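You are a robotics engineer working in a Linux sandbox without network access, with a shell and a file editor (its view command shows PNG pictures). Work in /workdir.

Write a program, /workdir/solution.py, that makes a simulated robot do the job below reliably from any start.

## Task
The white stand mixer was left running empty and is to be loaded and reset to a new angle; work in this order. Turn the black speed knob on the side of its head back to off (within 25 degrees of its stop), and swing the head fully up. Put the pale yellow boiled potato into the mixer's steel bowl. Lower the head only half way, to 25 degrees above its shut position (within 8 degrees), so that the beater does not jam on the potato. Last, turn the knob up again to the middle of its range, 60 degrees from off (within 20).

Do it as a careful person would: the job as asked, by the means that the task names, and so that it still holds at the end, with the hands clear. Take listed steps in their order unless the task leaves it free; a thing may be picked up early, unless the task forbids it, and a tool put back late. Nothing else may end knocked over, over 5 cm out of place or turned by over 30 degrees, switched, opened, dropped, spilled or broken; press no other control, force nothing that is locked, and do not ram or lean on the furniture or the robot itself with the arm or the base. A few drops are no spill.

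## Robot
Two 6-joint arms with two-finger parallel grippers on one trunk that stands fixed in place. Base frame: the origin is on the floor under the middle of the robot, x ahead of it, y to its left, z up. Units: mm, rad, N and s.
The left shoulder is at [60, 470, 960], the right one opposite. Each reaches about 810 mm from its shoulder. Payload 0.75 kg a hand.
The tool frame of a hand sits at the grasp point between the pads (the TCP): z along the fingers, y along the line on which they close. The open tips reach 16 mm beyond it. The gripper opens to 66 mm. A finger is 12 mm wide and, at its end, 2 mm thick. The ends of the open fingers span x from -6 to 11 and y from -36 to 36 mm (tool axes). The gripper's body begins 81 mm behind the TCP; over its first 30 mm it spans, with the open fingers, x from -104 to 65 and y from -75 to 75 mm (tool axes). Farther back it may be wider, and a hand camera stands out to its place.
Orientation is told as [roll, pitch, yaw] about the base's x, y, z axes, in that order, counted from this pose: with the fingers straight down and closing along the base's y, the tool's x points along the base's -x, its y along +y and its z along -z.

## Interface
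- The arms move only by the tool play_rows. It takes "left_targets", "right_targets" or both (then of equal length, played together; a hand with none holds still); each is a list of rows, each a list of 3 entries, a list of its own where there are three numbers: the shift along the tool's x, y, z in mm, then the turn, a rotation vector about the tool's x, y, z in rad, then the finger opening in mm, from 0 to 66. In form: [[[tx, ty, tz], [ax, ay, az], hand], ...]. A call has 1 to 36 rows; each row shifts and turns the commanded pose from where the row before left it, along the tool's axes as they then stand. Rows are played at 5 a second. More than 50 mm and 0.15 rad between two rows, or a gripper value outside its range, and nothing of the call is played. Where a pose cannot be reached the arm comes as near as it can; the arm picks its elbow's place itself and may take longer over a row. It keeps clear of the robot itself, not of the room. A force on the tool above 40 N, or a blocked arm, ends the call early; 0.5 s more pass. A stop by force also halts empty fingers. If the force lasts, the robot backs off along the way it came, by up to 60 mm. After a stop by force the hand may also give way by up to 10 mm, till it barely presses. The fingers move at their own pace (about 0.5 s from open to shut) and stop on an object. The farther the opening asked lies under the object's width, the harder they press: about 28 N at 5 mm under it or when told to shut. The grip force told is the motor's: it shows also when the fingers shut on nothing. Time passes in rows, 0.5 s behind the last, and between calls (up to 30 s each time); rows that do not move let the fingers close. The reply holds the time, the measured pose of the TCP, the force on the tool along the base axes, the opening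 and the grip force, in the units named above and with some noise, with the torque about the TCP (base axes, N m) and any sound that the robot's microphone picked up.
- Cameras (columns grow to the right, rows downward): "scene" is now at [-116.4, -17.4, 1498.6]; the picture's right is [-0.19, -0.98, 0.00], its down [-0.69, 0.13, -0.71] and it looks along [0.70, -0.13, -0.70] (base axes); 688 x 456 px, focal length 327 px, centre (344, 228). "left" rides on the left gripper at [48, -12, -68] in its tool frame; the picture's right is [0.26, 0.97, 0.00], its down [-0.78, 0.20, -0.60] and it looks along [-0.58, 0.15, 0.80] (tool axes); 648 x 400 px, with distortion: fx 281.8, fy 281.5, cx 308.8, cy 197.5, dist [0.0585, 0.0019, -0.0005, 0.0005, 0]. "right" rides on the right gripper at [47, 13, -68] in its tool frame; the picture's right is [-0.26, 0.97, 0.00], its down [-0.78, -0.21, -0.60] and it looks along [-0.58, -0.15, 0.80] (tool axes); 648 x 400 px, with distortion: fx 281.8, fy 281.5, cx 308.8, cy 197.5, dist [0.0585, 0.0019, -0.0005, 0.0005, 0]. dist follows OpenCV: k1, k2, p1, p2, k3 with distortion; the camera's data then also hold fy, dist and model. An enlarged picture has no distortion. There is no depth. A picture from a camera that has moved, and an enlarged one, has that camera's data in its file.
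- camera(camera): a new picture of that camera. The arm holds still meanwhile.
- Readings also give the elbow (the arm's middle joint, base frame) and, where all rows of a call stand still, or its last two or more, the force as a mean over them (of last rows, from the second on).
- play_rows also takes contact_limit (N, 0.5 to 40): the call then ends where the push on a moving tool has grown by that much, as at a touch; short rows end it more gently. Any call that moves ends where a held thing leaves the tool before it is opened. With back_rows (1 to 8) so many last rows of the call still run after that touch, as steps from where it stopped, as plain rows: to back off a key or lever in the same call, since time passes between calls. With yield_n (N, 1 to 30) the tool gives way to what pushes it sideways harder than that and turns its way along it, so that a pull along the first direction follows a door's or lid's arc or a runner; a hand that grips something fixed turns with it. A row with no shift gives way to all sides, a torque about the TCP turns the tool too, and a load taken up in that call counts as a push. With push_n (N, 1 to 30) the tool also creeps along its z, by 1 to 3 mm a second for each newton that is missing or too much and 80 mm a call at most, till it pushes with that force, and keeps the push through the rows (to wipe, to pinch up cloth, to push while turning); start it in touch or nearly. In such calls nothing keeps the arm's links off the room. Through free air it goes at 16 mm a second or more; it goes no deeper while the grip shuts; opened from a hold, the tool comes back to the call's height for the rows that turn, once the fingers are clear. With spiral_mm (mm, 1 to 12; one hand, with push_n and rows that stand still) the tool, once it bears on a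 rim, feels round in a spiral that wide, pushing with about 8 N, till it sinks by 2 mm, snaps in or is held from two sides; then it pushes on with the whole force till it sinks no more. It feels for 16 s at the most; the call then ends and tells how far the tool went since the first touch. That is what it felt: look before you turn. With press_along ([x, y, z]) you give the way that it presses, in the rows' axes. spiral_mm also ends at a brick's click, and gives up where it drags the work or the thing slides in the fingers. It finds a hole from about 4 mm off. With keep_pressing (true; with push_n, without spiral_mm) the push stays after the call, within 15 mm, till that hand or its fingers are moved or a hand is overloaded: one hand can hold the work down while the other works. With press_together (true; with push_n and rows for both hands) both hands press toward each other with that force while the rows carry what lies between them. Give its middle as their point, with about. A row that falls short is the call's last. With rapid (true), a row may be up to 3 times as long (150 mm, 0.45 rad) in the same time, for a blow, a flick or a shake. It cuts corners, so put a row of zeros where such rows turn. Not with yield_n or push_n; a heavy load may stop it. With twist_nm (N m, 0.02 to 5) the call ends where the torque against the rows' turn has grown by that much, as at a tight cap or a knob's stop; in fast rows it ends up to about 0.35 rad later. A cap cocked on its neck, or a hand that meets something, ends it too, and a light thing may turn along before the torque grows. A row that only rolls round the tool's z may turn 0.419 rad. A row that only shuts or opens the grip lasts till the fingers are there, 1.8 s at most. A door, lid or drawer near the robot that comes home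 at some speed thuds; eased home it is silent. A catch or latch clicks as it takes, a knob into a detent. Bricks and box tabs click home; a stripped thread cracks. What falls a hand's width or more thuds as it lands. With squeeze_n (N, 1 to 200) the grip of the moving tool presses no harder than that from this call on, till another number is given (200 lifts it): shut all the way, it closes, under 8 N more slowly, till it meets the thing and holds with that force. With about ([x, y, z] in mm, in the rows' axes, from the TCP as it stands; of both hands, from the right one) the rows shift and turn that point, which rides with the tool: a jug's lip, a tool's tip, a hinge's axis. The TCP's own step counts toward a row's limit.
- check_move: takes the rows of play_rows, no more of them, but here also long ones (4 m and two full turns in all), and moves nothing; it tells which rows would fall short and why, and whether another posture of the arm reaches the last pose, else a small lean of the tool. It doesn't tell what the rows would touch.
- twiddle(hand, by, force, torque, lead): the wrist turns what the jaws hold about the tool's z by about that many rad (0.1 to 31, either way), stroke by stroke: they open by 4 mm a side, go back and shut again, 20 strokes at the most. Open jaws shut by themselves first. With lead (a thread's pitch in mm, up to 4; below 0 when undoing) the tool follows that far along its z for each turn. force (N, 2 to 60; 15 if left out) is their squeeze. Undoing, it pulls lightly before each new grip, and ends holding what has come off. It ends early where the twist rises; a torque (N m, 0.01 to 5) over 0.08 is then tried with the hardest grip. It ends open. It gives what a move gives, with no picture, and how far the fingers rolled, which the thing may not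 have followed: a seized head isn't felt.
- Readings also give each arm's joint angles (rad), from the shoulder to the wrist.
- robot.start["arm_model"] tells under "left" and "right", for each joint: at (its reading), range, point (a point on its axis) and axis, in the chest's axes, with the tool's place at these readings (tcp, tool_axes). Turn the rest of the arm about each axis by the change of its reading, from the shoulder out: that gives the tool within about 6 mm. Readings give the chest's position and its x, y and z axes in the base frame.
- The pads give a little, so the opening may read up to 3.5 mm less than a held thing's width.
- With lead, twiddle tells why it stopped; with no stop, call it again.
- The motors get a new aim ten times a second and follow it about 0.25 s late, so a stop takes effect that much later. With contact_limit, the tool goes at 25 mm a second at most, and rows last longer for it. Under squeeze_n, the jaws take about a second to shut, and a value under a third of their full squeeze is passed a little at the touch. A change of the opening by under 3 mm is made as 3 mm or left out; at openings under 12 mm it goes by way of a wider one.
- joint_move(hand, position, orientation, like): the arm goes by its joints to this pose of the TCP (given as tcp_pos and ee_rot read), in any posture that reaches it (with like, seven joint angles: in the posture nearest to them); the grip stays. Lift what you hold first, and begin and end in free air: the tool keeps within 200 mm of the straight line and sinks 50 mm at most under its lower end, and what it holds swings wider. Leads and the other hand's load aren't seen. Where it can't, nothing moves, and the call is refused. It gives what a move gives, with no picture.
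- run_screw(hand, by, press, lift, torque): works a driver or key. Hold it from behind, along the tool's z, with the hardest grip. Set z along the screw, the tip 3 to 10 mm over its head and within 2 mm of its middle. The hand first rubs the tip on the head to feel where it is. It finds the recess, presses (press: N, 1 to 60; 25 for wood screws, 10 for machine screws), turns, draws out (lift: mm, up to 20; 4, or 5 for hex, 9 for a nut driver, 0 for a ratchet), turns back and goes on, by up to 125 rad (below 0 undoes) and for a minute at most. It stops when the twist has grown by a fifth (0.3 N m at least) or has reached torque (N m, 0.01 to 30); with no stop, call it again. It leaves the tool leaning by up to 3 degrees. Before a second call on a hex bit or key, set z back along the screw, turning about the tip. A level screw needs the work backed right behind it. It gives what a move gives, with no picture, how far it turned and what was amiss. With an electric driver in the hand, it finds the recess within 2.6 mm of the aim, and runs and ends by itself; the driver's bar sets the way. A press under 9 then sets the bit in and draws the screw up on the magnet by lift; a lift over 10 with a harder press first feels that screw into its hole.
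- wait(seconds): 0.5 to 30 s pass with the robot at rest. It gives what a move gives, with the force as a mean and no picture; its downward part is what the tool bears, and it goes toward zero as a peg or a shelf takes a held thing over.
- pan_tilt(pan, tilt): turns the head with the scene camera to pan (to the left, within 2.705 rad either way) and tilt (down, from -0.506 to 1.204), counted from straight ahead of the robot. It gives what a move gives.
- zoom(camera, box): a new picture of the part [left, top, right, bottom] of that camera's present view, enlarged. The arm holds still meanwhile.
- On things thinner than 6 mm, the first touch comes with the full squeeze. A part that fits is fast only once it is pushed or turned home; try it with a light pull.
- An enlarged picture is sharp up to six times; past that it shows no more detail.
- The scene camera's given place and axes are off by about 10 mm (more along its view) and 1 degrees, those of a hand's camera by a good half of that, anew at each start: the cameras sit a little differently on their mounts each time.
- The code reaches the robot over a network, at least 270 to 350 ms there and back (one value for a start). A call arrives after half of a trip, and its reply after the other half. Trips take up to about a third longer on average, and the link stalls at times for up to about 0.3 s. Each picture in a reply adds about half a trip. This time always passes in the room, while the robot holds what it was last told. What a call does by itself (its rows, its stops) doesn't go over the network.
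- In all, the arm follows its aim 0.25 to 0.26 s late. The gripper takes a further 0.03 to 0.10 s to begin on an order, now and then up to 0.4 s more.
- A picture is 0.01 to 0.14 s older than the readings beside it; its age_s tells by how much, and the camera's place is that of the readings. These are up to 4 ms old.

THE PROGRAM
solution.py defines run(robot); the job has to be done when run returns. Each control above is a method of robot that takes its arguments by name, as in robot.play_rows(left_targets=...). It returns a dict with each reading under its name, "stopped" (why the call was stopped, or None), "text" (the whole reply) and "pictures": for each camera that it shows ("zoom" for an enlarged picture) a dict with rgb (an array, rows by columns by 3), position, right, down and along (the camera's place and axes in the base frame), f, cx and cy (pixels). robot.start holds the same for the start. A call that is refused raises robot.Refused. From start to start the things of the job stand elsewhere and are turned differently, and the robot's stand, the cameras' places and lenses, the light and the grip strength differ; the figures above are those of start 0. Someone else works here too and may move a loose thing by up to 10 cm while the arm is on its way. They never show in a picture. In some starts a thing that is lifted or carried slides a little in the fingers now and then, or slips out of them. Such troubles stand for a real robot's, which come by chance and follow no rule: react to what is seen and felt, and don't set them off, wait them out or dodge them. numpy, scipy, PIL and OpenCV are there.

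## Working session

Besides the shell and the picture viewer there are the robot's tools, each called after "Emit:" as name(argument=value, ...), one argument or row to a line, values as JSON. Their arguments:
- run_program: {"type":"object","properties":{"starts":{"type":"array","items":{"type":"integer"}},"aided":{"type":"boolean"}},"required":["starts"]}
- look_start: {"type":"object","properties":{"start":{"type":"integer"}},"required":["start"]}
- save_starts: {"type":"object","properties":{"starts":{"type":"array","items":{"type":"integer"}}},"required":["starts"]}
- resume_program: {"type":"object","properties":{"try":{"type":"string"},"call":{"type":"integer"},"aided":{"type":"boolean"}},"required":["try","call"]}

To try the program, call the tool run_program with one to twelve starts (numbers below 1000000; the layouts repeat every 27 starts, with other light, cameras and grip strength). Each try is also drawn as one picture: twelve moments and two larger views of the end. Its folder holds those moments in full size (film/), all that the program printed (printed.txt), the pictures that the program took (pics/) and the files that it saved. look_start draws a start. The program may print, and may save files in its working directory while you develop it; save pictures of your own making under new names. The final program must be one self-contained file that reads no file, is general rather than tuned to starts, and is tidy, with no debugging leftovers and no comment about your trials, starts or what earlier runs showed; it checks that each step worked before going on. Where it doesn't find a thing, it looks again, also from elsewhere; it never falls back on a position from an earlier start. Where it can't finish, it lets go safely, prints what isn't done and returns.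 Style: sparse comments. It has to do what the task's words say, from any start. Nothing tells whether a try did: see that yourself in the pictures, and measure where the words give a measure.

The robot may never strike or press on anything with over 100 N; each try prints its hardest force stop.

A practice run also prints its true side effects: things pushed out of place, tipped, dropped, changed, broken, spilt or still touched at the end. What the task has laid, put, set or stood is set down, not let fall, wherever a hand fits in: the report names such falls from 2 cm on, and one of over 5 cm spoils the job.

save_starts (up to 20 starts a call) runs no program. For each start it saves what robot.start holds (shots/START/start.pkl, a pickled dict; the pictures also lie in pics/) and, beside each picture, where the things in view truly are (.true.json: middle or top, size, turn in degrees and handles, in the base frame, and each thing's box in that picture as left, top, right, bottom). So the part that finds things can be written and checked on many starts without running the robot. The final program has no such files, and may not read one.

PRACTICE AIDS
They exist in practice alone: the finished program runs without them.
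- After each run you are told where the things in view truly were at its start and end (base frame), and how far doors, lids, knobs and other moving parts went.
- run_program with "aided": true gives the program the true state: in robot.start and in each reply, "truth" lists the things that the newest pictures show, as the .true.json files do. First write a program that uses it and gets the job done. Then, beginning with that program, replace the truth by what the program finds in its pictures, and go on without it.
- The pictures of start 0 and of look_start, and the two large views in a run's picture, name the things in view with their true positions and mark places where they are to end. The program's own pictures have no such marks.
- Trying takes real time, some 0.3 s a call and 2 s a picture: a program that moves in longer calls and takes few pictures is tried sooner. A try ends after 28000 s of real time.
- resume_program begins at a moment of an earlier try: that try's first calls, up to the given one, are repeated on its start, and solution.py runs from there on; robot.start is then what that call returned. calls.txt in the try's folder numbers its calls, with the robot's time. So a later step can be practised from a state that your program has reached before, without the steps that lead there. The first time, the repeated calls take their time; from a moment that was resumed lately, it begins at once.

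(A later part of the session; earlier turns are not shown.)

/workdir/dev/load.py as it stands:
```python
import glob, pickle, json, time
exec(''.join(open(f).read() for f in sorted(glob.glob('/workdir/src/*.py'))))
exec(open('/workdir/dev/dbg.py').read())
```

```bash
cd /workdir && cat src/*.py | sed -n '520,1030p'
```

```text
        self.chest = np.array(robot.start["chest position"])
        self.shoulder = self.chest + self.model["point"][1]
        self.driven = np.ptp(self.model["range"], axis=1) > 0
        self.lead = np.zeros(7)
        picture = robot.start["pictures"][side]
        self.stated_mount = inverse(self.tool) @ camera_pose(picture)
        self.mount = fit_mount(View(picture, self.stated_mount))

    def read(self, name):
        return self.reply[f"{self.side}_{name}"]

    @property
    def tool(self):
        return pose(self.read("tcp_pos"), Rotation.from_euler("xyz", self.read("ee_rot")).as_matrix() @ FINGERS_DOWN)

    @property
    def joints(self):
        return np.array(self.read("joint angles"))

    def forward(self, joints):
        """The tool's pose and its Jacobian."""
        T, axes, points = pose(self.chest), [], []
        for angle, at, point, axis in zip(joints, self.model["at"], self.model["point"], self.model["axis"]):
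            axes.append(T[:3, :3] @ axis)
            points.append(apply(T, point))
            T = T @ nudge(np.eye(4), np.r_[0, 0, 0, np.multiply(axis, angle - at)], np.array(point))
        T = T @ aim(self.model["tcp"], self.model["tool_axes"][2], np.array(self.model["tool_axes"][0]))
        return T, np.vstack([np.cross(axes, T[:3, 3] - points).T, 200 * np.transpose(axes)])

    def solve(self, target, joints):
        """Joint angles near the given ones for a pose, and the room (rad) that they leave; below 0 if out of reach."""
        low, high = np.transpose(self.model["range"])
        for _ in range(40):
            T, J = self.forward(joints)
            error = twist_between(T, target)
            if np.linalg.norm(error) < 0.5:
                room = np.minimum(joints - low, high - joints)[self.driven].min()
                return joints, min(room, abs(joints[5]), joints[3] - 0.32)
            step = J.T @ np.linalg.solve(J @ J.T + 30 * np.eye(6), error)
            joints = np.clip(joints + step * min(1, 0.4 / np.abs(step).max()), low, high)
        return joints, -1.0

    def bearing_from(self, place):
        return np.arctan2(*(self.shoulder - place)[1::-1]) / DEG

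    def room_along(self, poses):
        least, joints = np.inf, self.joints
        for T in poses[:1] + [T for A, B in zip(poses, poses[1:]) for T in between(A, B, 50, 0.2)]:
            joints, room = self.solve(T, joints)
            least = min(least, room)
            if least < 0:
                break
        return least

    def play(self, rows, **options):
        for i in range(0, len(rows), 36):
            self.reply.update(self.robot.play_rows(**{f"{self.side}_targets": rows[i:i + 36]}, **options))
            if self.reply["stopped"] or "out of reach" in self.reply["text"]:
                return False
        return True

    def still(self, count):
        return [[[0, 0, 0], [0, 0, 0], self.opening]] * count

    def friction(self, joints):
        """How far each joint's command has to lead it, to move it down and to move it up."""
        wrist = apply(self.forward(joints)[0], -200 * Z)
        arm = np.hypot(*(wrist - self.shoulder)[:2])
        return (np.array([-0.002, -0.003 - 9e-5 * arm, 0, -0.015, 0, -0.004, 0]),
                np.array([0.002, -0.004, 0, 0.003, 0, 0.004, 0]))

    def joint_step(self, joints, start, end):
        J = self.forward(joints)[1] * self.driven
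        return J.T @ np.linalg.solve(J @ J.T + 30 * np.eye(6), twist_between(start, end))

    def command(self, T, joints, lead):
        return nudge(T, self.forward(joints)[1] @ lead / [1, 1, 1, 200, 200, 200], T[:3, 3])

    def move(self, *targets, stride=25, twist=0.12, **options):
        """Go through poses in straight lines, leading each joint by its friction; False if cut short."""
        last, joints, lead, owed = self.tool, self.joints, self.lead, np.zeros(7)
        commands = [self.command(last, joints, lead)]
        for target in targets:
            for T in between(last, target, stride, twist):
                step = self.joint_step(joints, last, T)
                owed += step
                moves = np.abs(owed) > 0.0015
                low, high = self.friction(joints)
                lead, before = np.where(moves, np.where(owed > 0, high, low), lead), lead
                if np.abs(lead - before).max() > 0.012:
                    commands.append(self.command(last, joints, lead))
                last, joints, owed = T, joints + step, owed * ~moves
                commands.append(self.command(last, joints, lead))
        commands[1:] = [T for A, B in zip(commands, commands[1:]) for T in between(A, B, 45, 0.14)]
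        steps = [inverse(A) @ B for A, B in zip(commands, commands[1:])]
        rows = [[D[:3, 3].tolist(), turn_of(D).tolist(), self.opening] for D in steps]
        done = self.play(rows + self.still(1), **options)
        lead = lead + self.joint_step(self.joints, self.tool, last) if done else 0 * lead
        self.lead = np.clip(lead, *self.friction(self.joints))
        return done

    def reach(self, target, within=2.5, stride=12, twist=0.12):
        """Move, and make up for what is left by sag and friction."""
        for _ in range(3):
            held = self.holds_potato()
            blocked = not self.move(target, stride=stride, twist=twist) and held == self.holds_potato()
            distance, angle = gap_between(self.tool, target)
            if blocked or distance < within and angle < 2 * DEG:
                break
        if distance > within + 6 or angle > 6 * DEG:
            raise Trouble(f"the {self.side} hand stopped {distance:.0f} mm short")

    def jump(self, target, like):
        like = self.solve(target, np.array(like, float))[0]
        with warnings.catch_warnings():
            warnings.simplefilter("ignore")
            angles = Rotation.from_matrix(target[:3, :3] @ FINGERS_DOWN).as_euler("xyz")
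        self.reply.update(self.robot.joint_move(hand=self.side, position=target[:3, 3].tolist(),
                                                orientation=angles.tolist(), like=like.tolist()))
        self.lead = np.clip(self.joint_step(self.joints, self.tool, target), *self.friction(self.joints))

    def travel(self, target, like):
        """Go through free air, by the joints where the wrist has to bend over to the side that it has in like."""
        for height in (0, 0, 30, 60):
            if self.joints[5] * like[5] < 0:
                with contextlib.suppress(self.robot.Refused):
                    self.jump(shift(z=height) @ target, like)
        if self.joints[5] * like[5] < 0:
            raise Trouble(f"the {self.side} wrist finds no way round")
        self.move(target, stride=35)

    def grip(self, opening, rows=4, **options):
        self.opening = float(opening)
        self.play(self.still(rows), **options)
        return self.read("finger_gap")

    def holds_potato(self):
        return self.opening == 0 and 34 < self.read("finger_gap") < 61

    def look(self):
        picture = self.robot.camera(camera=self.side)["pictures"][self.side]
        tool = camera_pose(picture) @ inverse(self.stated_mount)
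        screens = finger_solids(self.read("finger_gap"))
        if self.holds_potato():
            screens.append(potato_solid(5).moved(pose(HOLD)))
        return View(picture, tool @ self.mount, [screen.moved(tool) for screen in screens])

    def withdraw(self, distance, *via):
        """Back off along the fingers, then go to the place of rest."""
        if gap_between(self.tool, self.rest)[0] > 30:
            self.move(self.tool @ shift(z=-distance), stride=15)
            for target in via:
                self.move(target, stride=35)
            self.travel(self.rest, self.rest_joints)


# ---------------------------------------------------------------- grips

def knob_grip(setting, back=0):
    return knob_frame(setting) @ aim((0, 90 + back, 0), -Y, -Z)


def handle_grip(side, back=0):
    offset, way, camera_side = {"left": ((0, -8, 0), (-0.91, 0.42, 0), -Y),
                                "right": ((-2, 22, 0), (-0.47, -0.88, 0), X)}[side]
    return pose(HANDLE + offset) @ lifted(-10 * DEG) @ aim((0, 0, 0), way, camera_side) @ shift(z=-back)


def holding(x, y, z, bearing, tilt, roll):
    """A hand with the potato at x, y, z. Its wrist lies toward bearing and tilt from straight above (degrees)."""
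    return (shift(x, y, z) @ turn(bearing * DEG * Z) @ turn(tilt * DEG * Y) @ turn(roll * DEG * Z)
            @ turn(np.pi * X) @ pose(-HOLD))


MEETING = {"left": holding(400, 100, 20, -50, 30, 0), "right": holding(400, 100, 20, 130, 90, 90)}
BEFORE_BOWL = holding(120, 230, 30, 112, 56, 10)
# The hand only fits between the rim and the raised beater when it comes in flat and then screws itself down.
INTO_BOWL = [holding(*row) for row in (
    (150, 180, 60, 110, 65, 20), (145, 90, 40, 110, 75, 25), (168, 11, 9, 109, 79, 31), (180, -30, 14, 113, 80, 32),
    (194, -40, -3, 113, 84, 34), (204, -44, -27, 117, 79, 48), (211, -45, -53, 121, 70, 56),
    (216, -50, -78, 122, 59, 60), (222, -51, -105, 120, 49, 63), (215, -46, -131, 120, 41, 52),
    (211, -36, -152, 119, 35, 36))]
HAND_CORNERS = np.vstack([box((-20, 20), (-76, 76), (-75, -100)), box((-25, 32), (-52, 52), (-48,)),
                          box((0,), (-36, 36), (16,)), box((-104, 65), (0,), (-85, -125))])
BESIDE_KNOB = knob_grip(30 * DEG, 130)
WRIST_BENT_UP = {"left": (0.3, 0, 0, 2.4, -1, -1.2, -1), "right": (0.2, 0.1, 0, 2.2, -0.7, -0.9, 1.2)}
STRONG_REACH = 600  # farther out than this, a shoulder can't lift the head from shut


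# ---------------------------------------------------------------- the job

class Job:
    def __init__(self, robot):
        self.robot, last_reply = robot, dict(robot.start)
        self.left, self.right = Arm(robot, "left", last_reply), Arm(robot, "right", last_reply)
        self.mixer, self.head_angle, self.camera_lean = None, 0.0, 0.0
        self.picked_at, self.leeway = None, 30

    def scene_views(self):
        """The head camera's present view, then views in other directions."""
        for direction in (None, (0, 0.7), (-0.5, 0.7), (0.5, 0.7), (-0.1, 0.45)):
            if direction:
                self.robot.pan_tilt(pan=direction[0], tilt=direction[1])
            yield View(self.robot.camera(camera="scene")["pictures"]["scene"])

    def find_mixer(self):
        for view in self.scene_views():
            found, support = search_mixer(view)
            if support > 0.72:
                self.mixer = upright(found)
                self.measure_head()
                self.head_angle, self.camera_lean = 0.0, self.head_angle  # the shut head is level
                return
        raise Trouble("the mixer is not in sight")

    def get_ready(self):
        arm = self.right
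        arm.rest, arm.rest_joints = self.mixer @ BESIDE_KNOB, WRIST_BENT_UP["right"]
        arm.travel(arm.rest, arm.rest_joints)

    def close_ups(self, xs, ys, zs):
        """Enlarged views of a box in the mixer's frame."""
        for view in self.scene_views():
            pixels = view.project(apply(self.mixer, box(xs, ys, zs)))
            if view.shows(pixels.mean(0), 40):
                corners = np.clip([pixels.min(0), pixels.max(0)], 0, view.size).astype(int).ravel()
                yield View(self.robot.zoom(camera="scene", box=corners.tolist())["pictures"]["zoom"])

    def measure_head(self):
        for view in self.close_ups((-110, 310), (-70, 70), (-20, 290)):
            head, support = fit_head(view, self.mixer)
            if support > 0.6:
                self.head_angle, self.mixer = np.arcsin(head[2, 0]) - self.camera_lean, upright(head)
                return
        raise Trouble("the mixer's head is not in sight")

    def sight(self, arm, solids, frame, about, station, doubt, least=0.5):
        """Take a hand to a station in a frame and measure that frame from there, or from beside it."""
        for aside in (0, 20, -20):
            arm.reach(frame @ station @ shift(y=aside, z=-abs(aside)), within=8, stride=25)
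            view = arm.look()
            found, support = locate(view, solids, frame, about, doubt + abs(aside))
            if support > least:
                return found, view
        raise Trouble("the hand's camera does not find the mixer")

    def set_knob(self, goal):
        arm, head = self.right, self.mixer @ lifted(self.head_angle)
        setting, about = KNOB_MIDDLE - goal, KNOB + 70 * Y
        try:
            head, _ = self.sight(arm, HEAD, head, about, knob_grip(setting, 100), 55)
            for _ in range(4):
                head, view = self.sight(arm, HEAD, head, about, knob_grip(setting, 40), 15)
                setting = fin_angle(view, head)
                if abs(setting - goal) < 8 * DEG:
                    return
                arm.reach(head @ knob_grip(setting), stride=8)
                if 22 < arm.grip(0, squeeze_n=200) < 37:
                    past_stop = 3 * DEG if goal == 0 else 0
                    arm.move(arm.tool @ turn((goal - past_stop - setting) * Z), twist=0.08)
                    setting = goal
                arm.grip(OPEN)
            raise Trouble("the knob does not follow")
        finally:
            arm.grip(OPEN, rows=1)
            arm.withdraw(70)

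    def raise_head(self):
        """The head is heaviest when shut. Only the right hand reaches the top, but the left one may be nearer."""
        handle = apply(self.mixer, HANDLE)
        left, right = (np.hypot(*(handle - arm.shoulder)[:2]) for arm in (self.left, self.right))
        if self.head_angle < 15 * DEG and right < max(left, STRONG_REACH):
            self.move_head(self.right, HEAD_UP)
        if self.head_angle < 15 * DEG:
            self.move_head(self.left, 32 * DEG, within=9 * DEG)
        self.set_head(HEAD_UP, 1 * DEG, 2.5 * DEG)

    def set_head(self, goal, wanted, allowed):
        for _ in range(2):
            if self.head_off(goal) > wanted:
                self.move_head(self.right, goal)
        if self.head_off(goal) > allowed:
            raise Trouble(f"the head stands at {self.head_angle / DEG:.0f} degrees")

    def head_off(self, goal):
        return abs(min(self.head_angle, HEAD_UP) - goal)

    def move_head(self, arm, goal, within=0.7 * DEG):
        head = self.mixer @ lifted(self.head_angle)
        via = self.mixer @ lifted(10 * DEG) @ handle_grip(arm.side, 130)  # keeps the wrist bent
        try:
            arm.travel(via, WRIST_BENT_UP[arm.side])
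            head, _ = self.sight(arm, HEAD, head, HANDLE, handle_grip(arm.side, 130), 55)
            head, _ = self.sight(arm, HEAD, head, HANDLE, handle_grip(arm.side, 55), 15, least=0.45)
            arm.grip(50, rows=1)
            arm.reach(head @ handle_grip(arm.side), stride=8)
            if not 6 < arm.grip(0, squeeze_n=200) < 16:
                raise Trouble("the hand missed the handle")
            self.swing(arm, apply(head, HANDLE), goal, within)
        finally:
            arm.grip(50)
            arm.move(arm.tool @ shift(z=-50), stride=12)
            arm.opening = OPEN
            arm.withdraw(70, via)
            self.measure_head()

    def swing(self, arm, handle, goal, within):
        """Carry the held handle round the hinge. The soft arm lags behind its orders by the load that it bears."""
        head = self.mixer @ lifted(self.head_angle)  # the wrist's angles are too unsure to give the arc's plane
        head = pose(handle - apply(head, HANDLE)) @ head

        def bearing():
            x, _, z = apply(inverse(head), arm.tool[:3, 3])
            return np.arctan2(z, x)

        def advance(step):
            stride = 7 if abs(step) > 4 * DEG else 3
            return arm.move(head @ lifted(step) @ inverse(head) @ arm.tool, stride=stride, yield_n=4)

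        zero, reached, lag, stalls = bearing() - self.head_angle, self.head_angle, 0.0, 0
        way = np.sign(goal - reached)
        end = goal + 6 * DEG if goal == HEAD_UP else goal
        while way * (end - reached) > within and lag < 11 * DEG:
            step = np.clip(0.45 * way * (goal - reached), 1.1 * DEG, 7 * DEG)
            if not advance(way * step):
                return
            gain = way * (bearing() - zero - reached)
            reached, lag = reached + way * gain, lag + step - gain
            stalls = stalls + 1 if way > 0 and reached > HEAD_UP - 7 * DEG and gain < 0.7 * step else 0
            if stalls and np.linalg.norm(arm.read("ft_force")) + 8 * stalls > 28:
                break
        advance(-way * np.clip(0.5 * lag, 0, 1.1 * DEG))

    def table_views(self):
        """Views of the table from the head, then from the left hand."""
        yield from self.scene_views()
        for y, bearing in ((-200, -20), (-260, 0)):
            self.left.reach(self.mixer @ holding(400, y, 30, bearing, 10, 0), within=15, stride=35)
            yield self.left.look()

    def search_potato(self):
        middle = apply(self.mixer, (150, -100, TABLE_Z + POTATO_RADII[2]))
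        for view in self.table_views():
            view.screens = [*view.screens, *(solid.moved(self.mixer) for solid in STAND)]  # the bowl mirrors it
            potato = find_potato(view, middle, 550, 20)
            if potato is not None:
                return potato, neighbours_of(view, potato)
        raise Trouble("the potato is not in sight")

    def choose_grasp(self, potato, neighbours):
        """Bearing, tilt and roll of a grasp that the arm has room for, clear of other things, across the narrow way."""
        arm, place = self.left, potato[:3, 3]
        toward = arm.bearing_from(place)

        def merit(grasp):
            grip = holding(*place, *grasp)
            room = arm.room_along([grip @ shift(30, 0, -100), grip, shift(z=70) @ grip])
            corners = apply(inverse(self.mixer) @ grip, HAND_CORNERS)
            clear = min(solid.distance(corners).min() for solid in STAND + [BASE])
            others = apply(inverse(grip), place + np.vstack([neighbours, neighbours + 12 * Z]))
            free = min(finger.distance(others).min(initial=15) for finger in finger_solids(OPEN))
            width = np.linalg.norm(grip[:3, 1] @ potato[:3, :3] * POTATO_RADII)
            return (2 * min(room, 0.35) + min(clear, 35) / 50 + free / 20 - 0.06 * width
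                    - abs(grasp[0] - toward) / 400 - abs(grasp[1] - 30) / 200)

        return max(((toward + off, tilt, 0) for off in range(-60, 61, 15) for tilt in (20, 30, 40, 50)), key=merit)

    def spot_potato(self, view, potato, doubt=0):
        seen = find_potato(view, potato[:3, 3], self.leeway + doubt, 30, least=0.45)
        if seen is None:
            self.leeway = min(self.leeway + 25, 80)  # it has been moved, or the arm is further off in this posture
            raise Trouble("the potato is not where it was")
        return seen

    def close_on_potato(self, arm, potato, grip_at):
        """Approach the potato, looking again at each stop, and take it gently."""
        back = 95
        for count in range(7):
            arm.reach(grip_at(potato) @ shift(0.3 * (back - 45), 0, -back), within=4)
            potato = self.spot_potato(arm.look(), potato)
            aside = abs(apply(inverse(arm.tool), potato[:3, 3])[1])
            if back == 45 and aside < 3 + count:
                break
            back = 45 if aside < 15 else 95
        else:
            raise Trouble("the hand does not line up with the potato")
        arm.reach(grip_at(potato), stride=8)
        arm.grip(0, rows=9, squeeze_n=POTATO_SQUEEZE)
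        if not arm.holds_potato():
            raise Trouble("the hand missed the potato")

    def pick_potato(self):
        arm = self.left
        try:
            potato, neighbours = self.search_potato()
            overview = holding(*potato[:3, 3], arm.bearing_from(potato[:3, 3]), 15, 0) @ shift(100, 0, -170)
            arm.reach(overview, within=15, stride=35)
            view = arm.look()
            potato = self.spot_potato(view, potato, 25)
            grasp = self.choose_grasp(potato, np.vstack([neighbours, neighbours_of(view, potato)]))
            self.close_on_potato(arm, potato, lambda seen: holding(*seen[:3, 3], *grasp))
            self.picked_at = arm.tool
            arm.move(shift(z=70) @ arm.tool, stride=10)
            arm.move(*self.way_to_meeting()[1:], stride=20, twist=0.08)
            if not arm.holds_potato():
                raise Trouble("the potato slipped out")
        finally:
            if not arm.holds_potato():
                arm.grip(OPEN)
                arm.withdraw(80)

    def way_to_meeting(self):
        y = apply(inverse(self.mixer), self.picked_at[:3, 3])[1]
        round_the_beater = holding(400, y / 2, -60, -35, 25, 0)
        return [shift(z=70) @ self.picked_at, self.mixer @ round_the_beater, self.mixer @ MEETING["left"]]

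    def hand_over(self, giver, taker):
        grip = self.mixer @ MEETING[taker.side]
        try:
            giver.reach(self.mixer @ MEETING[giver.side], within=15)
            taker.reach(grip @ shift(50, 0, -150), within=10, stride=30)
            potato = self.spot_potato(taker.look(), pose(apply(giver.tool, HOLD)), 50)
            self.close_on_potato(taker, potato, lambda seen: pose(seen[:3, 3], grip[:3, :3]) @ pose(-HOLD))
        finally:
            empty = giver if taker.holds_potato() else taker
            empty.grip(OPEN)
            empty.withdraw(100)

    def put_in_bowl(self):
        """True if the hand still had the potato at the bowl's floor."""
        arm, parts, mixer, way_out = self.right, mixer_parts(HEAD_UP), self.mixer, []
        try:
            mixer, _ = self.sight(arm, parts, mixer, BOWL, BEFORE_BOWL, 70, least=0.6)
            mixer, _ = self.sight(arm, parts, mixer, BOWL, INTO_BOWL[0], 20, least=0.6)
            for last, station in zip(INTO_BOWL, INTO_BOWL[1:]):
                if not arm.holds_potato():
                    break
                way_out.insert(0, last)
                arm.reach(mixer @ station, within=4, stride=8, twist=0.05)
                if station[2, 3] > BOWL[2] - 30:
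                    found, support = track(arm.look(), parts, mixer, arm.tool[:3, 3])
                    mixer = found if support > 0.6 else mixer
            set_down = arm.holds_potato()
            arm.grip(max(arm.read("finger_gap") + 13, 54), rows=5)
            return set_down
        finally:
            for station in way_out:
                arm.move(mixer @ station, stride=8, twist=0.05)
            arm.withdraw(40)

    def potato_in_bowl(self):
        view = next(self.close_ups((106, 306), (-100, 100), (-177, -41)), None)
        return view is not None and yellow_in_bowl(view, self.mixer) > 0.03

    def load_potato(self):
        for arm in (self.left, self.right):
            if arm.opening != OPEN and not arm.holds_potato():
                arm.grip(OPEN)
                arm.withdraw(50)
        if not self.right.holds_potato():
            if not self.left.holds_potato():
                if self.picked_at is not None and self.potato_in_bowl():
                    return
                self.pick_potato()
            self.hand_over(self.left, self.right)
        set_down = self.put_in_bowl()
        self.right.grip(OPEN, rows=1)
        if not (self.potato_in_bowl() or set_down):
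            raise Trouble("the potato is not seen in the bowl")

    def put_potato_back(self):
        if self.right.holds_potato():
            self.hand_over(self.right, self.left)
        if self.left.holds_potato():
            self.left.move(*self.way_to_meeting()[::-1], stride=20, twist=0.08)
            self.left.move(shift(z=3) @ self.picked_at, stride=8)
            self.left.grip(OPEN)
            self.left.withdraw(80)

    def check_head(self):
        self.measure_head()
        if self.head_off(HEAD_HALF) > 7.5 * DEG:
            raise Trouble(f"the head stands at {self.head_angle / DEG:.0f} degrees")


def attempt(robot, name, step, tries):
    for _ in range(tries):
        try:
            step()
            return True
        except (Trouble, robot.Refused) as trouble:
            print(f"Trying to {name}: {trouble}")
    return False


def run(robot):
    job = Job(robot)
    steps = [("find the mixer", job.find_mixer, 2),
             ("bring the right hand up", job.get_ready, 2),
             ("turn the knob off", lambda: job.set_knob(0), 3),
             ("swing the head up", job.raise_head, 3),
             ("put the potato into the bowl", job.load_potato, 6),
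             ("lower the head half way", lambda: job.set_head(HEAD_HALF, 4 * DEG, 6 * DEG), 3),
             ("turn the knob to its middle", lambda: job.set_knob(KNOB_MIDDLE), 3),
             ("see that the head has stayed", job.check_head, 2)]
    for i, step in enumerate(steps):
        if not attempt(robot, *step):
            attempt(robot, "put the potato back", job.put_potato_back, 3)
            print("Not done:", ", ".join(name for name, _, _ in steps[i:]))
            return
    print("Done.")
```

```bash
cd /workdir && cat dev/x3.py; echo ------; cat dev/s12.py; echo -----; cat dev/s13.py; echo -----; cat dev/hooks.py; echo ----; cat dev/dbg.py; ls runs/030_start116
```

```text
INTO_BOWL.insert(2, holding(157, 50, 26, 110, 77, 28))
DATA = []
def MAIN(robot):
    job = Job(robot)
    for name, step, n in [("find", job.find_mixer, 2), ("ready", job.get_ready, 2), ("off", lambda: job.set_knob(0), 3), ("up", job.raise_head, 3)]:
        assert attempt(robot, name, step, n)
    def f():
        if not job.left.holds_potato(): job.pick_potato()
        job.hand_over(job.left, job.right)
    assert attempt(robot, 'pick', f, 4)
    base = robot.camera(camera='scene')['truth']
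    arm, parts, mixer = job.right, mixer_parts(HEAD_UP), job.mixer
    cam = robot.camera; last = {}
    def camera(**k):
        r = cam(**k); last['truth'] = r.get('truth'); return r
    class Proxy:
        def __getattr__(self, n): return camera if n == 'camera' else getattr(robot, n)
    arm.robot = Proxy()
    def keep(view, est):
        DATA.append(dict(view=_slim(view), tool=arm.tool, joints=arm.joints, est=est, truth=last['truth']))
        pickle.dump(dict(base=base, mixer=job.mixer, data=DATA), open('data.pkl', 'wb'))
    mixer, view = job.sight(arm, parts, mixer, BOWL, BEFORE_BOWL, 70); keep(view, mixer)
    mixer, view = job.sight(arm, parts, mixer, BOWL, INTO_BOWL[0], 20); keep(view, mixer)
    for i, station in enumerate(INTO_BOWL[1:]):
        arm.reach(mixer @ station, within=4, stride=8, twist=0.05)
        view = arm.look(); found, support = track(view, parts, mixer, arm.tool[:3, 3])
        mixer = found if support > 0.6 else mixer; keep(view, mixer)
    arm.grip(56)
------
exec(open('/workdir/dev/load.py').read())
import sys
def unslim(sl):
    v=View.__new__(View); v.__dict__.update(sl[0]); v.image=cv2.GaussianBlur(np.sqrt(v.rgb.astype(np.float32)/255),(0,0),0.9)
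    v.screens=[Solid('s',None,p) for p in sl[1]]; return v
np.set_printoptions(precision=1, suppress=True, linewidth=200, sign=' ', floatmode='fixed')
def load(d):
    D = pickle.load(open(d + '/data.pkl', 'rb')); M = true_mixer(D['base']); rows = D['data']
    for r in rows:
        r['view'] = unslim(r['view']); p = [t for t in r['truth'] or [] if 'potato' in t['name']]
        r['pot'] = apply(inverse(M), p[0]['centre']) if p else np.full(3, np.nan); r['ang'] = (p[0]['yaw'], p[0]['tilt']) if p else None
    return D, M, rows
if __name__ == '__main__':
  for d in sorted(glob.glob('runs/030_*'))[:int(sys.argv[1])]:
    D, M, rows = load(d); print(d)
    for i, r in enumerate(rows):
        hold = apply(r['tool'], HOLD); plan = apply(([BEFORE_BOWL] + INTO_BOWL[:2] + [holding(157, 50, 26, 110, 77, 28)] + INTO_BOWL[2:])[i], HOLD)
        print(i, 'true-plan', r['pot'] - plan, 'true-est', r['pot'] - apply(inverse(r['est']), hold), 'true-motor', r['pot'] - apply(inverse(M), hold), 'rot', turn_of(inverse(r['est']) @ M) / DEG, 'q', (r['joints'][[4, 5, 6]] / DEG).astype(int))
-----
__name__ = 'x'
exec(open('/workdir/dev/s12.py').read())
class R: pass
st_ = pickle.load(open('shots/5/start.pkl', 'rb')); rb = R(); rb.start = st_
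A = Arm(rb, 'right', dict(st_))
for d in sorted(glob.glob('runs/030_*')):
    D, M, rows = load(d); print(d)
    Js = [A.forward(r['joints'])[1] for r in rows]
    err = np.array([apply(M, r['pot']) - apply(r['tool'], HOLD) for r in rows])
    for name, ks, ref in (('one', [5], D['mixer']), ('all', [1, 2, 3, 4, 5, 6], D['mixer'])):
        S = np.array([0.5, 0.5, 1e-3, 0.5, 3, 3, 3]) * DEG
        H = np.vstack([Js[k][3:] / 200 for k in ks]); y = np.concatenate([turn_of(ref @ inverse(rows[k]['est'])) for k in ks])
        N = np.diag(np.tile([0.5, 0.5, 1.0], len(ks)) * DEG) ** 2 * len(ks)
        dq = np.diag(S ** 2) @ H.T @ np.linalg.solve(H @ np.diag(S ** 2) @ H.T + N, y)
        pred = np.array([J[:3] @ dq for J in Js])
        left = (err - pred) @ M[:3, :3]
        print(' ', name, dq / DEG, 'left at 1,2,9,12:', *(left[k] - left[5] for k in (1, 2, 9, 12)), 'abs', left[5])
    # best possible with offsets: fit to truth
    H = np.vstack([np.c_[J[:3], r['tool'][:3, :3]] for J, r in zip(Js, rows)]); S = np.r_[np.array([1, 1, 1e-3, 1, 3, 3, 3]) * DEG, 3, 3, 3]
    x = np.diag(S ** 2) @ H.T @ np.linalg.solve(H @ np.diag(S ** 2) @ H.T + 0.25 * np.eye(len(H)), err.ravel())
    print('  truth fit', x[:7] / DEG, x[7:], 'rms %.1f' % np.std(err.ravel() - H @ x))
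-----


np.set_printoptions(precision=1, suppress=True, linewidth=200)
import pickle, traceback
REC = []
def _wrap(name, after):
    f = globals()[name]
    def g(*a, **k):
        r = f(*a, **k); after(r, *a, **k); return r
    globals()[name] = g
def _label(im, text):
    im = cv2.resize(im, None, fx=min(648 / im.shape[1], 400 / im.shape[0]), fy=min(648 / im.shape[1], 400 / im.shape[0]), interpolation=cv2.INTER_AREA)
    cv2.putText(im, '%d %s' % (len(LOG), text), (4, 22), 0, 0.8, (255, 255, 0), 2); LOG.append(im)
def _slim(view): return {k: v for k, v in view.__dict__.items() if k not in ('image', 'screens')}, [s.points for s in view.screens]
def _locate(r, view, solids, expected, about, doubt):
    print(' #%d locate sup %.2f' % (len(LOG), r[1]), apply(inverse(expected) @ r[0], about) - about, diff(expected, r[0])[3:])
    REC.append(('locate', _slim(view), solids is HEAD, expected, about, doubt, r))
    _label(overlay(view, r[0], outline_for(view, solids, 3)(r[0])), 'locate')
def _track(r, view, solids, expected, about):
    r, sup = r; REC.append(('track', _slim(view), expected, about, r, sup))
    print(' #%d track %.2f' % (len(LOG), sup), apply(inverse(r), about) - apply(inverse(expected), about), diff(expected, r)[3:])
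    _label(overlay(view, r, outline_for(view, solids, 3)(r)), 'track')
def _head(r, view, mixer):
    print(' #%d head sup %.2f angle %.1f' % (len(LOG), r[1], np.arcsin(r[0][2, 0]) / DEG), diff(mixer, upright(r[0])))
    _label(overlay(view, r[0], outline_for(view, HEAD, 4)(r[0])), 'head')
def _potato(r, view, near, within, doubt, least=0.6):
    im = view.rgb.copy()
    for rim in yellow_blobs(view):
        for u in rim.astype(int): cv2.circle(im, tuple(u.tolist()), 1, (255, 0, 0), -1)
    REC.append(('potato', _slim(view), near, within, doubt, least, r))
    if r is not None:
        s = Solid('p', 0, *(ring(z * Z, Z, np.sqrt(1 - z * z), 24) * POTATO_RADII for z in np.sin(np.linspace(-1.5, 1.5, 15))))
        for u in view.trace(r, outline([s], apply(inverse(r), view.eye), 4))[1]: cv2.circle(im, tuple(np.round(u).astype(int).tolist()), 1, (0, 0, 255), -1)
    print(' #%d potato' % len(LOG), None if r is None else (r[:3, 3], r[:3, 3] - near, round(turn_of(r)[2] / DEG)))
    _label(im, 'potato')
_wrap('yellow_in_bowl', lambda r, view, mixer: (print(' yellow in bowl %.3f' % r), _label(view.rgb.copy(), 'bowl %.2f' % r)))
_wrap('locate', _locate); _wrap('track', _track); _wrap('fit_head', _head); _wrap('find_potato', _potato)
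_wrap('fin_angle', lambda r, view, head: (print(' fin', round(r / DEG)), REC.append(('fin', _slim(view), head, r))))
_wrap('search_mixer', lambda r, view: print(' search %.2f' % r[1], r[0][:3, 3]))
def _method(cls, name, after):
    f = getattr(cls, name)
    def g(self, *a, **k):
        r = f(self, *a, **k); after(self, r, *a, **k); return r
    setattr(cls, name, g)
PEAK = [0]
def _play(self, r, rows, **k):
    F = np.array(self.read('ft_force')); PEAK[0] = max(PEAK[0], np.linalg.norm(F))
    heard = [l for l in self.reply['text'].split('\n') if 'heard' in l]
    if not r or heard: print('  !!' if not r else '  ..', self.side, 't', self.reply['time'], self.reply['stopped'], heard, 'F', F, 'q', np.round(self.joints, 2).tolist(), '' if r else self.reply['text'][:250].replace('\n', '|'))
_method(Arm, 'play', _play)
_method(Arm, 'grip', lambda self, r, o, **k: o == 0 and print(' grip', self.side, r, self.read('finger_force'), 't', self.reply['time']))
def _peak(name):
    def after(self, r, *a, **k):
        print('==', name, 't', max(self.right.reply['time'], self.left.reply['time']), 'peak F %.0f' % PEAK[0], '' if r is None else r, 'gaps', self.left.read('finger_gap'), self.right.read('finger_gap')); PEAK[0] = 0
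    return after
for _n in ('set_knob', 'swing', 'pick_potato', 'choose_grasp', 'hand_over', 'put_in_bowl', 'potato_in_bowl'): _method(Job, _n, _peak(_n))
_run = run
def run(robot):
    try: (MAIN if 'MAIN' in globals() else _run)(robot)
    except Exception: print(traceback.format_exc())
    if LOG: tile(LOG, 6, 'log.jpg', 0.5)
    for i, im in enumerate(LOG): cv2.imwrite('l%02d.jpg' % i, im[..., ::-1])
    pickle.dump(REC, open('rec.pkl', 'wb'))
_swing = Job.swing
def _sw(self, arm, handle, goal, within):
    head = self.mixer @ lifted(self.head_angle); head = pose(handle - apply(head, HANDLE)) @ head
    mv = arm.move; p0 = apply(inverse(head), arm.tool[:3, 3]); out = []; total = [0]
    def move(T, **k):
        a = apply(inverse(head), arm.tool[:3, 3]); b = apply(inverse(head), T[:3, 3]); total[0] += np.arctan2(b[2], b[0]) - np.arctan2(a[2], a[0])
        r = mv(T, **k); p = apply(inverse(head), arm.tool[:3, 3]); t = np.arctan2(p[2], p[0]); F = np.array(arm.read('ft_force')) @ head[:3, :3]
        got = t - np.arctan2(p0[2], p0[0])
        out.append('%.1f/%.1f/%.0f,%.0f,%.0f' % ((got + self.head_angle) / DEG, (total[0] - got) / DEG, F @ (-np.sin(t), 0, np.cos(t)), F @ (np.cos(t), 0, np.sin(t)), F[1])); return r
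    arm.move = move
    try: _swing(self, arm, handle, goal, within)
    finally: del arm.move; print(' swing', arm.side, ' '.join(out))
Job.swing = _sw
_run2 = run
def run(robot):
    import io, contextlib
    buf = io.StringIO()
    with contextlib.redirect_stdout(buf): _run2(robot)
    open('full.txt', 'w').write(buf.getvalue())
    print('\n'.join(l[:110] for l in buf.getvalue().split('\n') if l and (l[0] not in ' =' or l.startswith('  !!') or l.startswith('  File') or 'thud' in l)))
----
np.set_printoptions(precision=2, suppress=True, linewidth=200)
def overlay(view, T, edges, gamma=0.8):
    im = (255 * (view.rgb / 255.) ** gamma).astype(np.uint8).copy()
    for u in view.trace(T, edges)[1]: cv2.circle(im, (int(round(u[0])), int(round(u[1]))), 1, (0, 255, 0), -1)
    return im
def tile(ims, cols, name, sc=1):
    ims = [cv2.resize(i, None, fx=sc, fy=sc, interpolation=cv2.INTER_AREA) for i in ims]
    h = max(i.shape[0] for i in ims); w = max(i.shape[1] for i in ims)
    M = np.zeros((h * -(-len(ims) // cols), w * cols, 3), np.uint8)
    for k, i in enumerate(ims): M[k // cols * h:][:i.shape[0], k % cols * w:][:, :i.shape[1]] = i
    cv2.imwrite(name, M[..., ::-1])
def true_mixer(things):
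    h = [t for t in things if t['name'] == 'stand mixer head'][0]
    return aim(h['pivot'], Z, np.cross(Z, h['axis']))
def diff(A, B):
    D = inverse(A) @ B
    return np.r_[D[:3, 3], turn_of(D) / DEG]
LOG = []
def st(tag, A):
    r = A.reply; h = A.side
    print(tag, 't', r['time'], 'F', r[h + '_ft_force'], 'T', r[h + '_wrist_torque'], 'gap', r[h + '_finger_gap'], r[h + '_finger_force'], 'q', np.round(A.joints, 2), 'stop', r['stopped'], [l for l in r['text'].split('\n') if 'sound' in l or 'hear' in l])
def see(A, solids, T, about, doubt, tag):
    v, tool = A.look()
    T2, sup = measure(v, tool, A.opening, solids, T, about, doubt)
    print(tag, 'support %.2f' % sup, 'moved', apply(inverse(T) @ T2, about) - about, diff(T, T2)[3:], 'tool in model', apply(inverse(T2), tool[:3, 3]))
    LOG.append(overlay(v, T2, outline_for(v, solids, 3, [f.moved(tool) for f in finger_solids(A.opening)])(T2)))
    return T2

def beater_solids(spin):
    half = np.array([(0, 0, -62), (43, 0, -69), (50, 0, -78), (50, 0, -126), (45.5, 0, -138), (16, 0, -163), (0, 0, -167)])
    place = shift(206) @ turn(spin * Z)
    return (tubes("beater", 0, apply(place, np.vstack([half, half[-2::-1] * (-1, 1, 1)])), 4)
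            + tubes("beater", 0, apply(place, half[[0, -1]]), 3.7))
calls.txt
data.pkl
film
film.png
full.txt
l00.jpg
l01.jpg
l02.jpg
l03.jpg
l04.jpg
l05.jpg
l06.jpg
l07.jpg
l08.jpg
l09.jpg
l10.jpg
l11.jpg
l12.jpg
l13.jpg
l14.jpg
l15.jpg
l16.jpg
l17.jpg
l18.jpg
l19.jpg
l20.jpg
l21.jpg
l22.jpg
l23.jpg
l24.jpg
l25.jpg
l26.jpg
l27.jpg
l28.jpg
l29.jpg
log.jpg
pics
printed.txt
rec.pkl
solution.py
```

```bash
cd /workdir && for s in 116 146 150 152 156 165; do echo "--- $s"; grep -A14 "hand_over" runs/030_start$s/full.txt | tail -14 | head -6; done; cat dev/load.py; python3 dev/s12.py 6 | cut -c1-150 | grep -E "^(runs|0 |1 |2 |3 )"
```

```text
--- 116
== hand_over t 191.1 peak F 18  gaps 65.8 41.7
 #17 locate sup 0.52 [39.9  6.6 17.1] [ 1.2 -1.3 -1.6]
 #18 locate sup 0.86 [-24.6  16.2  -1.1] [0.5 5.  3.2]
 #19 track 0.80 [1.4 1.6 0.5] [ 0.1 -0.6  0.1]
 #20 track 0.83 [-0.5 -0.3 -3.1] [ 0.  0. -0.]
 #21 track 0.84 [ 0.7  0.1 -2.7] [0.1 0.5 0. ]
--- 146
 #18 locate sup 0.49 [ 55.   -9.8 -16.5] [ 2.   0.1 -1.5]
 #19 locate sup 0.55 [ 46.3  -4.8 -21.5] [ 4.   1.4 -4.8]
 #20 locate sup 0.78 [-17.5   4.4   5.3] [-2.2  3.4  8.4]
 #21 track 0.84 [-2.9 -2.5  4.7] [-0.9  0.   0.6]
 #22 track 0.90 [-0.7  0.1 -1. ] [-0.3 -0.1 -0.2]
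 #23 track 0.85 [-0.2  0.3 -1.1] [-0.2 -0.2 -0. ]
--- 150
== hand_over t 192.3 peak F 19  gaps 65.9 42.7
 #18 locate sup 0.66 [ -6.7 -11.   -3.2] [-0.5  0.8 -2.3]
 #19 locate sup 0.91 [2.  5.1 0.5] [ 0.6 -0.3  0.8]
 #20 track 0.86 [-6.3 -0.1  3.5] [ 1.3 -0.2  0.3]
 #21 track 0.93 [-2.3 -1.6 -0.6] [ 0.3 -0.1 -0.1]
 #22 track 0.99 [-0.9 -0.6  0.2] [-0.  -0.3 -0. ]
--- 152
 #14 locate sup 0.42 [-26.6 -32.5 -33.8] [ 3.7 -8.5 -1.2]
 #15 locate sup 0.80 [-21.2  -2.3 -56.2] [ 3.9 -1.  -1.5]
 #16 locate sup 0.86 [9.1 3.  9.1] [-0.1 -0.4 -0.2]
 #17 track 0.88 [-5.4  1.4 -5.3] [ 0.3 -0.4  0.9]
 #18 track 0.92 [-0.8  0.  -1.9] [-0.2 -0.3 -0.1]
 #19 track 0.96 [-0.6  0.3 -1.9] [-0.2 -0.2  0. ]
--- 156
== hand_over t 181.6 peak F 15  gaps 66.0 42.4
 #17 locate sup 0.64 [-4.  12.6 -5. ] [ 0.3 -0.5 -1.6]
 #18 locate sup 0.82 [0.2 6.2 0.1] [-0.   0.3  1.6]
 #19 track 0.82 [-0.7  2.4 -0.8] [ 0.2 -0.  -0. ]
 #20 track 0.84 [-0.5 -1.4 -1.7] [ 0.2 -0.2 -0.1]
 #21 track 0.94 [-0.3 -0.1  0.4] [ 0.1 -0.2  0. ]
--- 165
== hand_over t 204.5 peak F 19  gaps 65.9 42.7
 #20 locate sup 0.70 [-30.4   0.2  17.4] [-0.9 -0.7 -1.3]
 #21 locate sup 0.90 [-0.1 -2.1 -2.5] [ 1.1  0.  -0.5]
 #22 track 0.79 [ 0.2 -4.8  3.9] [ 0.2  0.4 -0.1]
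 #23 track 0.85 [-0.2 -0.7  0.6] [-0.1  0.1 -0.1]
 #24 track 0.95 [ 0.6 -1.1  0.8] [ 0.2  0.  -0. ]
import glob, pickle, json, time
exec(''.join(open(f).read() for f in sorted(glob.glob('/workdir/src/*.py'))))
exec(open('/workdir/dev/dbg.py').read())
runs/030_start116
0 true-plan [-13.9 -16.5 -20.0] true-est [31.4 -7.4 -3.1] true-motor [-6.4  3.0  7.6] rot [-1.2  1.4  2.1] q [-110  -50   65]
1 true-plan [ 26.8 -11.7  -3.0] true-est [ 2.8  3.5  0.5] true-motor [-7.1  3.9  7.3] rot [-1.7 -3.6 -1.2] q [-99 -36  63]
2 true-plan [-1.5  2.6  3.0] true-est [-1.5  2.4 -0.9] true-motor [-10.8   4.6   6.8] rot [-1.8 -3.0 -1.3] q [-79 -41  31]
3 true-plan [-2.9  2.3 -2.0] true-est [-1.7  3.2  0.5] true-motor [-11.6   4.3   6.9] rot [-1.8 -3.0 -1.3] q [-72 -40  23]
runs/030_start146
0 true-plan [-17.5  28.1  21.0] true-est [ 42.5   4.3  14.5] true-motor [-7.6  1.5  7.1] rot [-4.0 -1.3  5.9] q [-118  -59   73]
1 true-plan [32.4 -3.2  9.0] true-est [-2.9 -1.2  4.8] true-motor [-7.9  2.6  4.5] rot [-2.1 -4.5 -2.7] q [-112  -29   78]
2 true-plan [-4.3 -3.0  4.0] true-est [-3.1 -0.2  0.7] true-motor [-13.1   2.1   5.3] rot [-1.2 -4.5 -3.3] q [-84 -42  35]
3 true-plan [-5.0  0.2 -3.0] true-est [-3.4  1.1 -0.2] true-motor [-14.7   2.3   5.3] rot [-0.9 -4.4 -3.0] q [-73 -42  22]
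runs/030_start150
0 true-plan [-7.6  6.9  1.0] true-est [-2.3  0.0  0.5] true-motor [ 14.6  10.8   4.4] rot [ 0.5 -0.8  2.2] q [-112  -45   75]
1 true-plan [-2.9  1.0  4.0] true-est [-4.1  0.9  2.9] true-motor [ 15.7   9.6   4.6] rot [-0.1 -0.4  1.4] q [-98 -32  62]
2 true-plan [-9.9 -0.2  4.0] true-est [-2.6  1.1  2.0] true-motor [ 13.2   9.3   7.5] rot [-1.4 -0.2  1.1] q [-72 -35  32]
3 true-plan [-3.6 -1.2  1.0] true-est [-1.5  2.2  2.8] true-motor [ 12.8   8.8   8.8] rot [-1.7 -0.1  1.2] q [-66 -34  26]
runs/030_start152
0 true-plan [ 18.6  31.6  46.0] true-est [-9.6 -2.8  0.7] true-motor [-0.7  4.4 10.2] rot [-3.9  0.9  0.3] q [-120  -60   80]
1 true-plan [-12.8  -0.4  -9.0] true-est [-3.9  1.9  1.8] true-motor [-3.7  4.4  8.6] rot [-3.8  1.4  0.5] q [-106  -46   64]
2 true-plan [-7.8  3.3 -4.0] true-est [-1.9  3.1  1.6] true-motor [-6.8  6.1  9.0] rot [-4.1  1.8 -0.4] q [-80 -42  37]
3 true-plan [-3.6  3.0 -1.0] true-est [-2.9  3.4  1.0] true-motor [-9.1  5.7  8.8] rot [-4.0  2.0 -0.2] q [-73 -41  29]
runs/030_start156
0 true-plan [ -4.7 -10.1   1.0] true-est [-2.8  2.0 -2.0] true-motor [-2.4  4.7 -0.3] rot [-0.3  0.5  0.6] q [-114  -46   77]
1 true-plan [-7.9  0.3  1.0] true-est [-8.1  5.5 -2.0] true-motor [-2.9  4.0 -0.6] rot [-0.3  0.2 -1.0] q [-100  -35   64]
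2 true-plan [-5.7  4.0 -1.0] true-est [-7.0  3.2 -2.5] true-motor [-4.2  4.0 -1.4] rot [-0.4  0.2 -1.0] q [-71 -40  28]
3 true-plan [-5.7  0.9 -1.0] true-est [-6.1  4.6 -1.3] true-motor [-4.5  3.7 -1.7] rot [-0.7  0.4 -0.9] q [-62 -38  19]
runs/030_start165
0 true-plan [ 24.2  -6.6 -15.0] true-est [-2.8 -2.2  1.8] true-motor [10.0  4.5 -3.5] rot [ 0.9  0.7  0.9] q [-112  -29   85]
1 true-plan [-5.0 -2.5  6.0] true-est [-1.6 -5.9  4.2] true-motor [11.1  3.7 -2.9] rot [-0.2  0.7  1.4] q [-96 -26  65]
2 true-plan [ 0.7 -6.6  4.0] true-est [-1.6 -1.7  1.6] true-motor [13.3  2.9 -1.2] rot [-0.5  0.3  1.5] q [-64 -28  28]
3 true-plan [-2.9 -1.9  1.0] true-est [-1.4 -0.9  0.9] true-motor [14.2  3.1 -1.1] rot [-0.4  0.2  1.6] q [-56 -29  19]
```

```bash
cd /workdir && python3 - <<'E'
import cv2, numpy as np
L=[('116',17),('116',18),('146',18),('146',19),('152',14),('152',15),('150',18),('165',20),('156',17)]
ims=[cv2.imread(f'runs/030_start{s}/l{n:02d}.jpg') for s,n in L]
ims=[cv2.resize(i,(648,400)) for i in ims]
cv2.imwrite('tmp/m.png',np.vstack([np.hstack(ims[i:i+3]) for i in (0,3,6)]))
E
```

```text
(no output)
```

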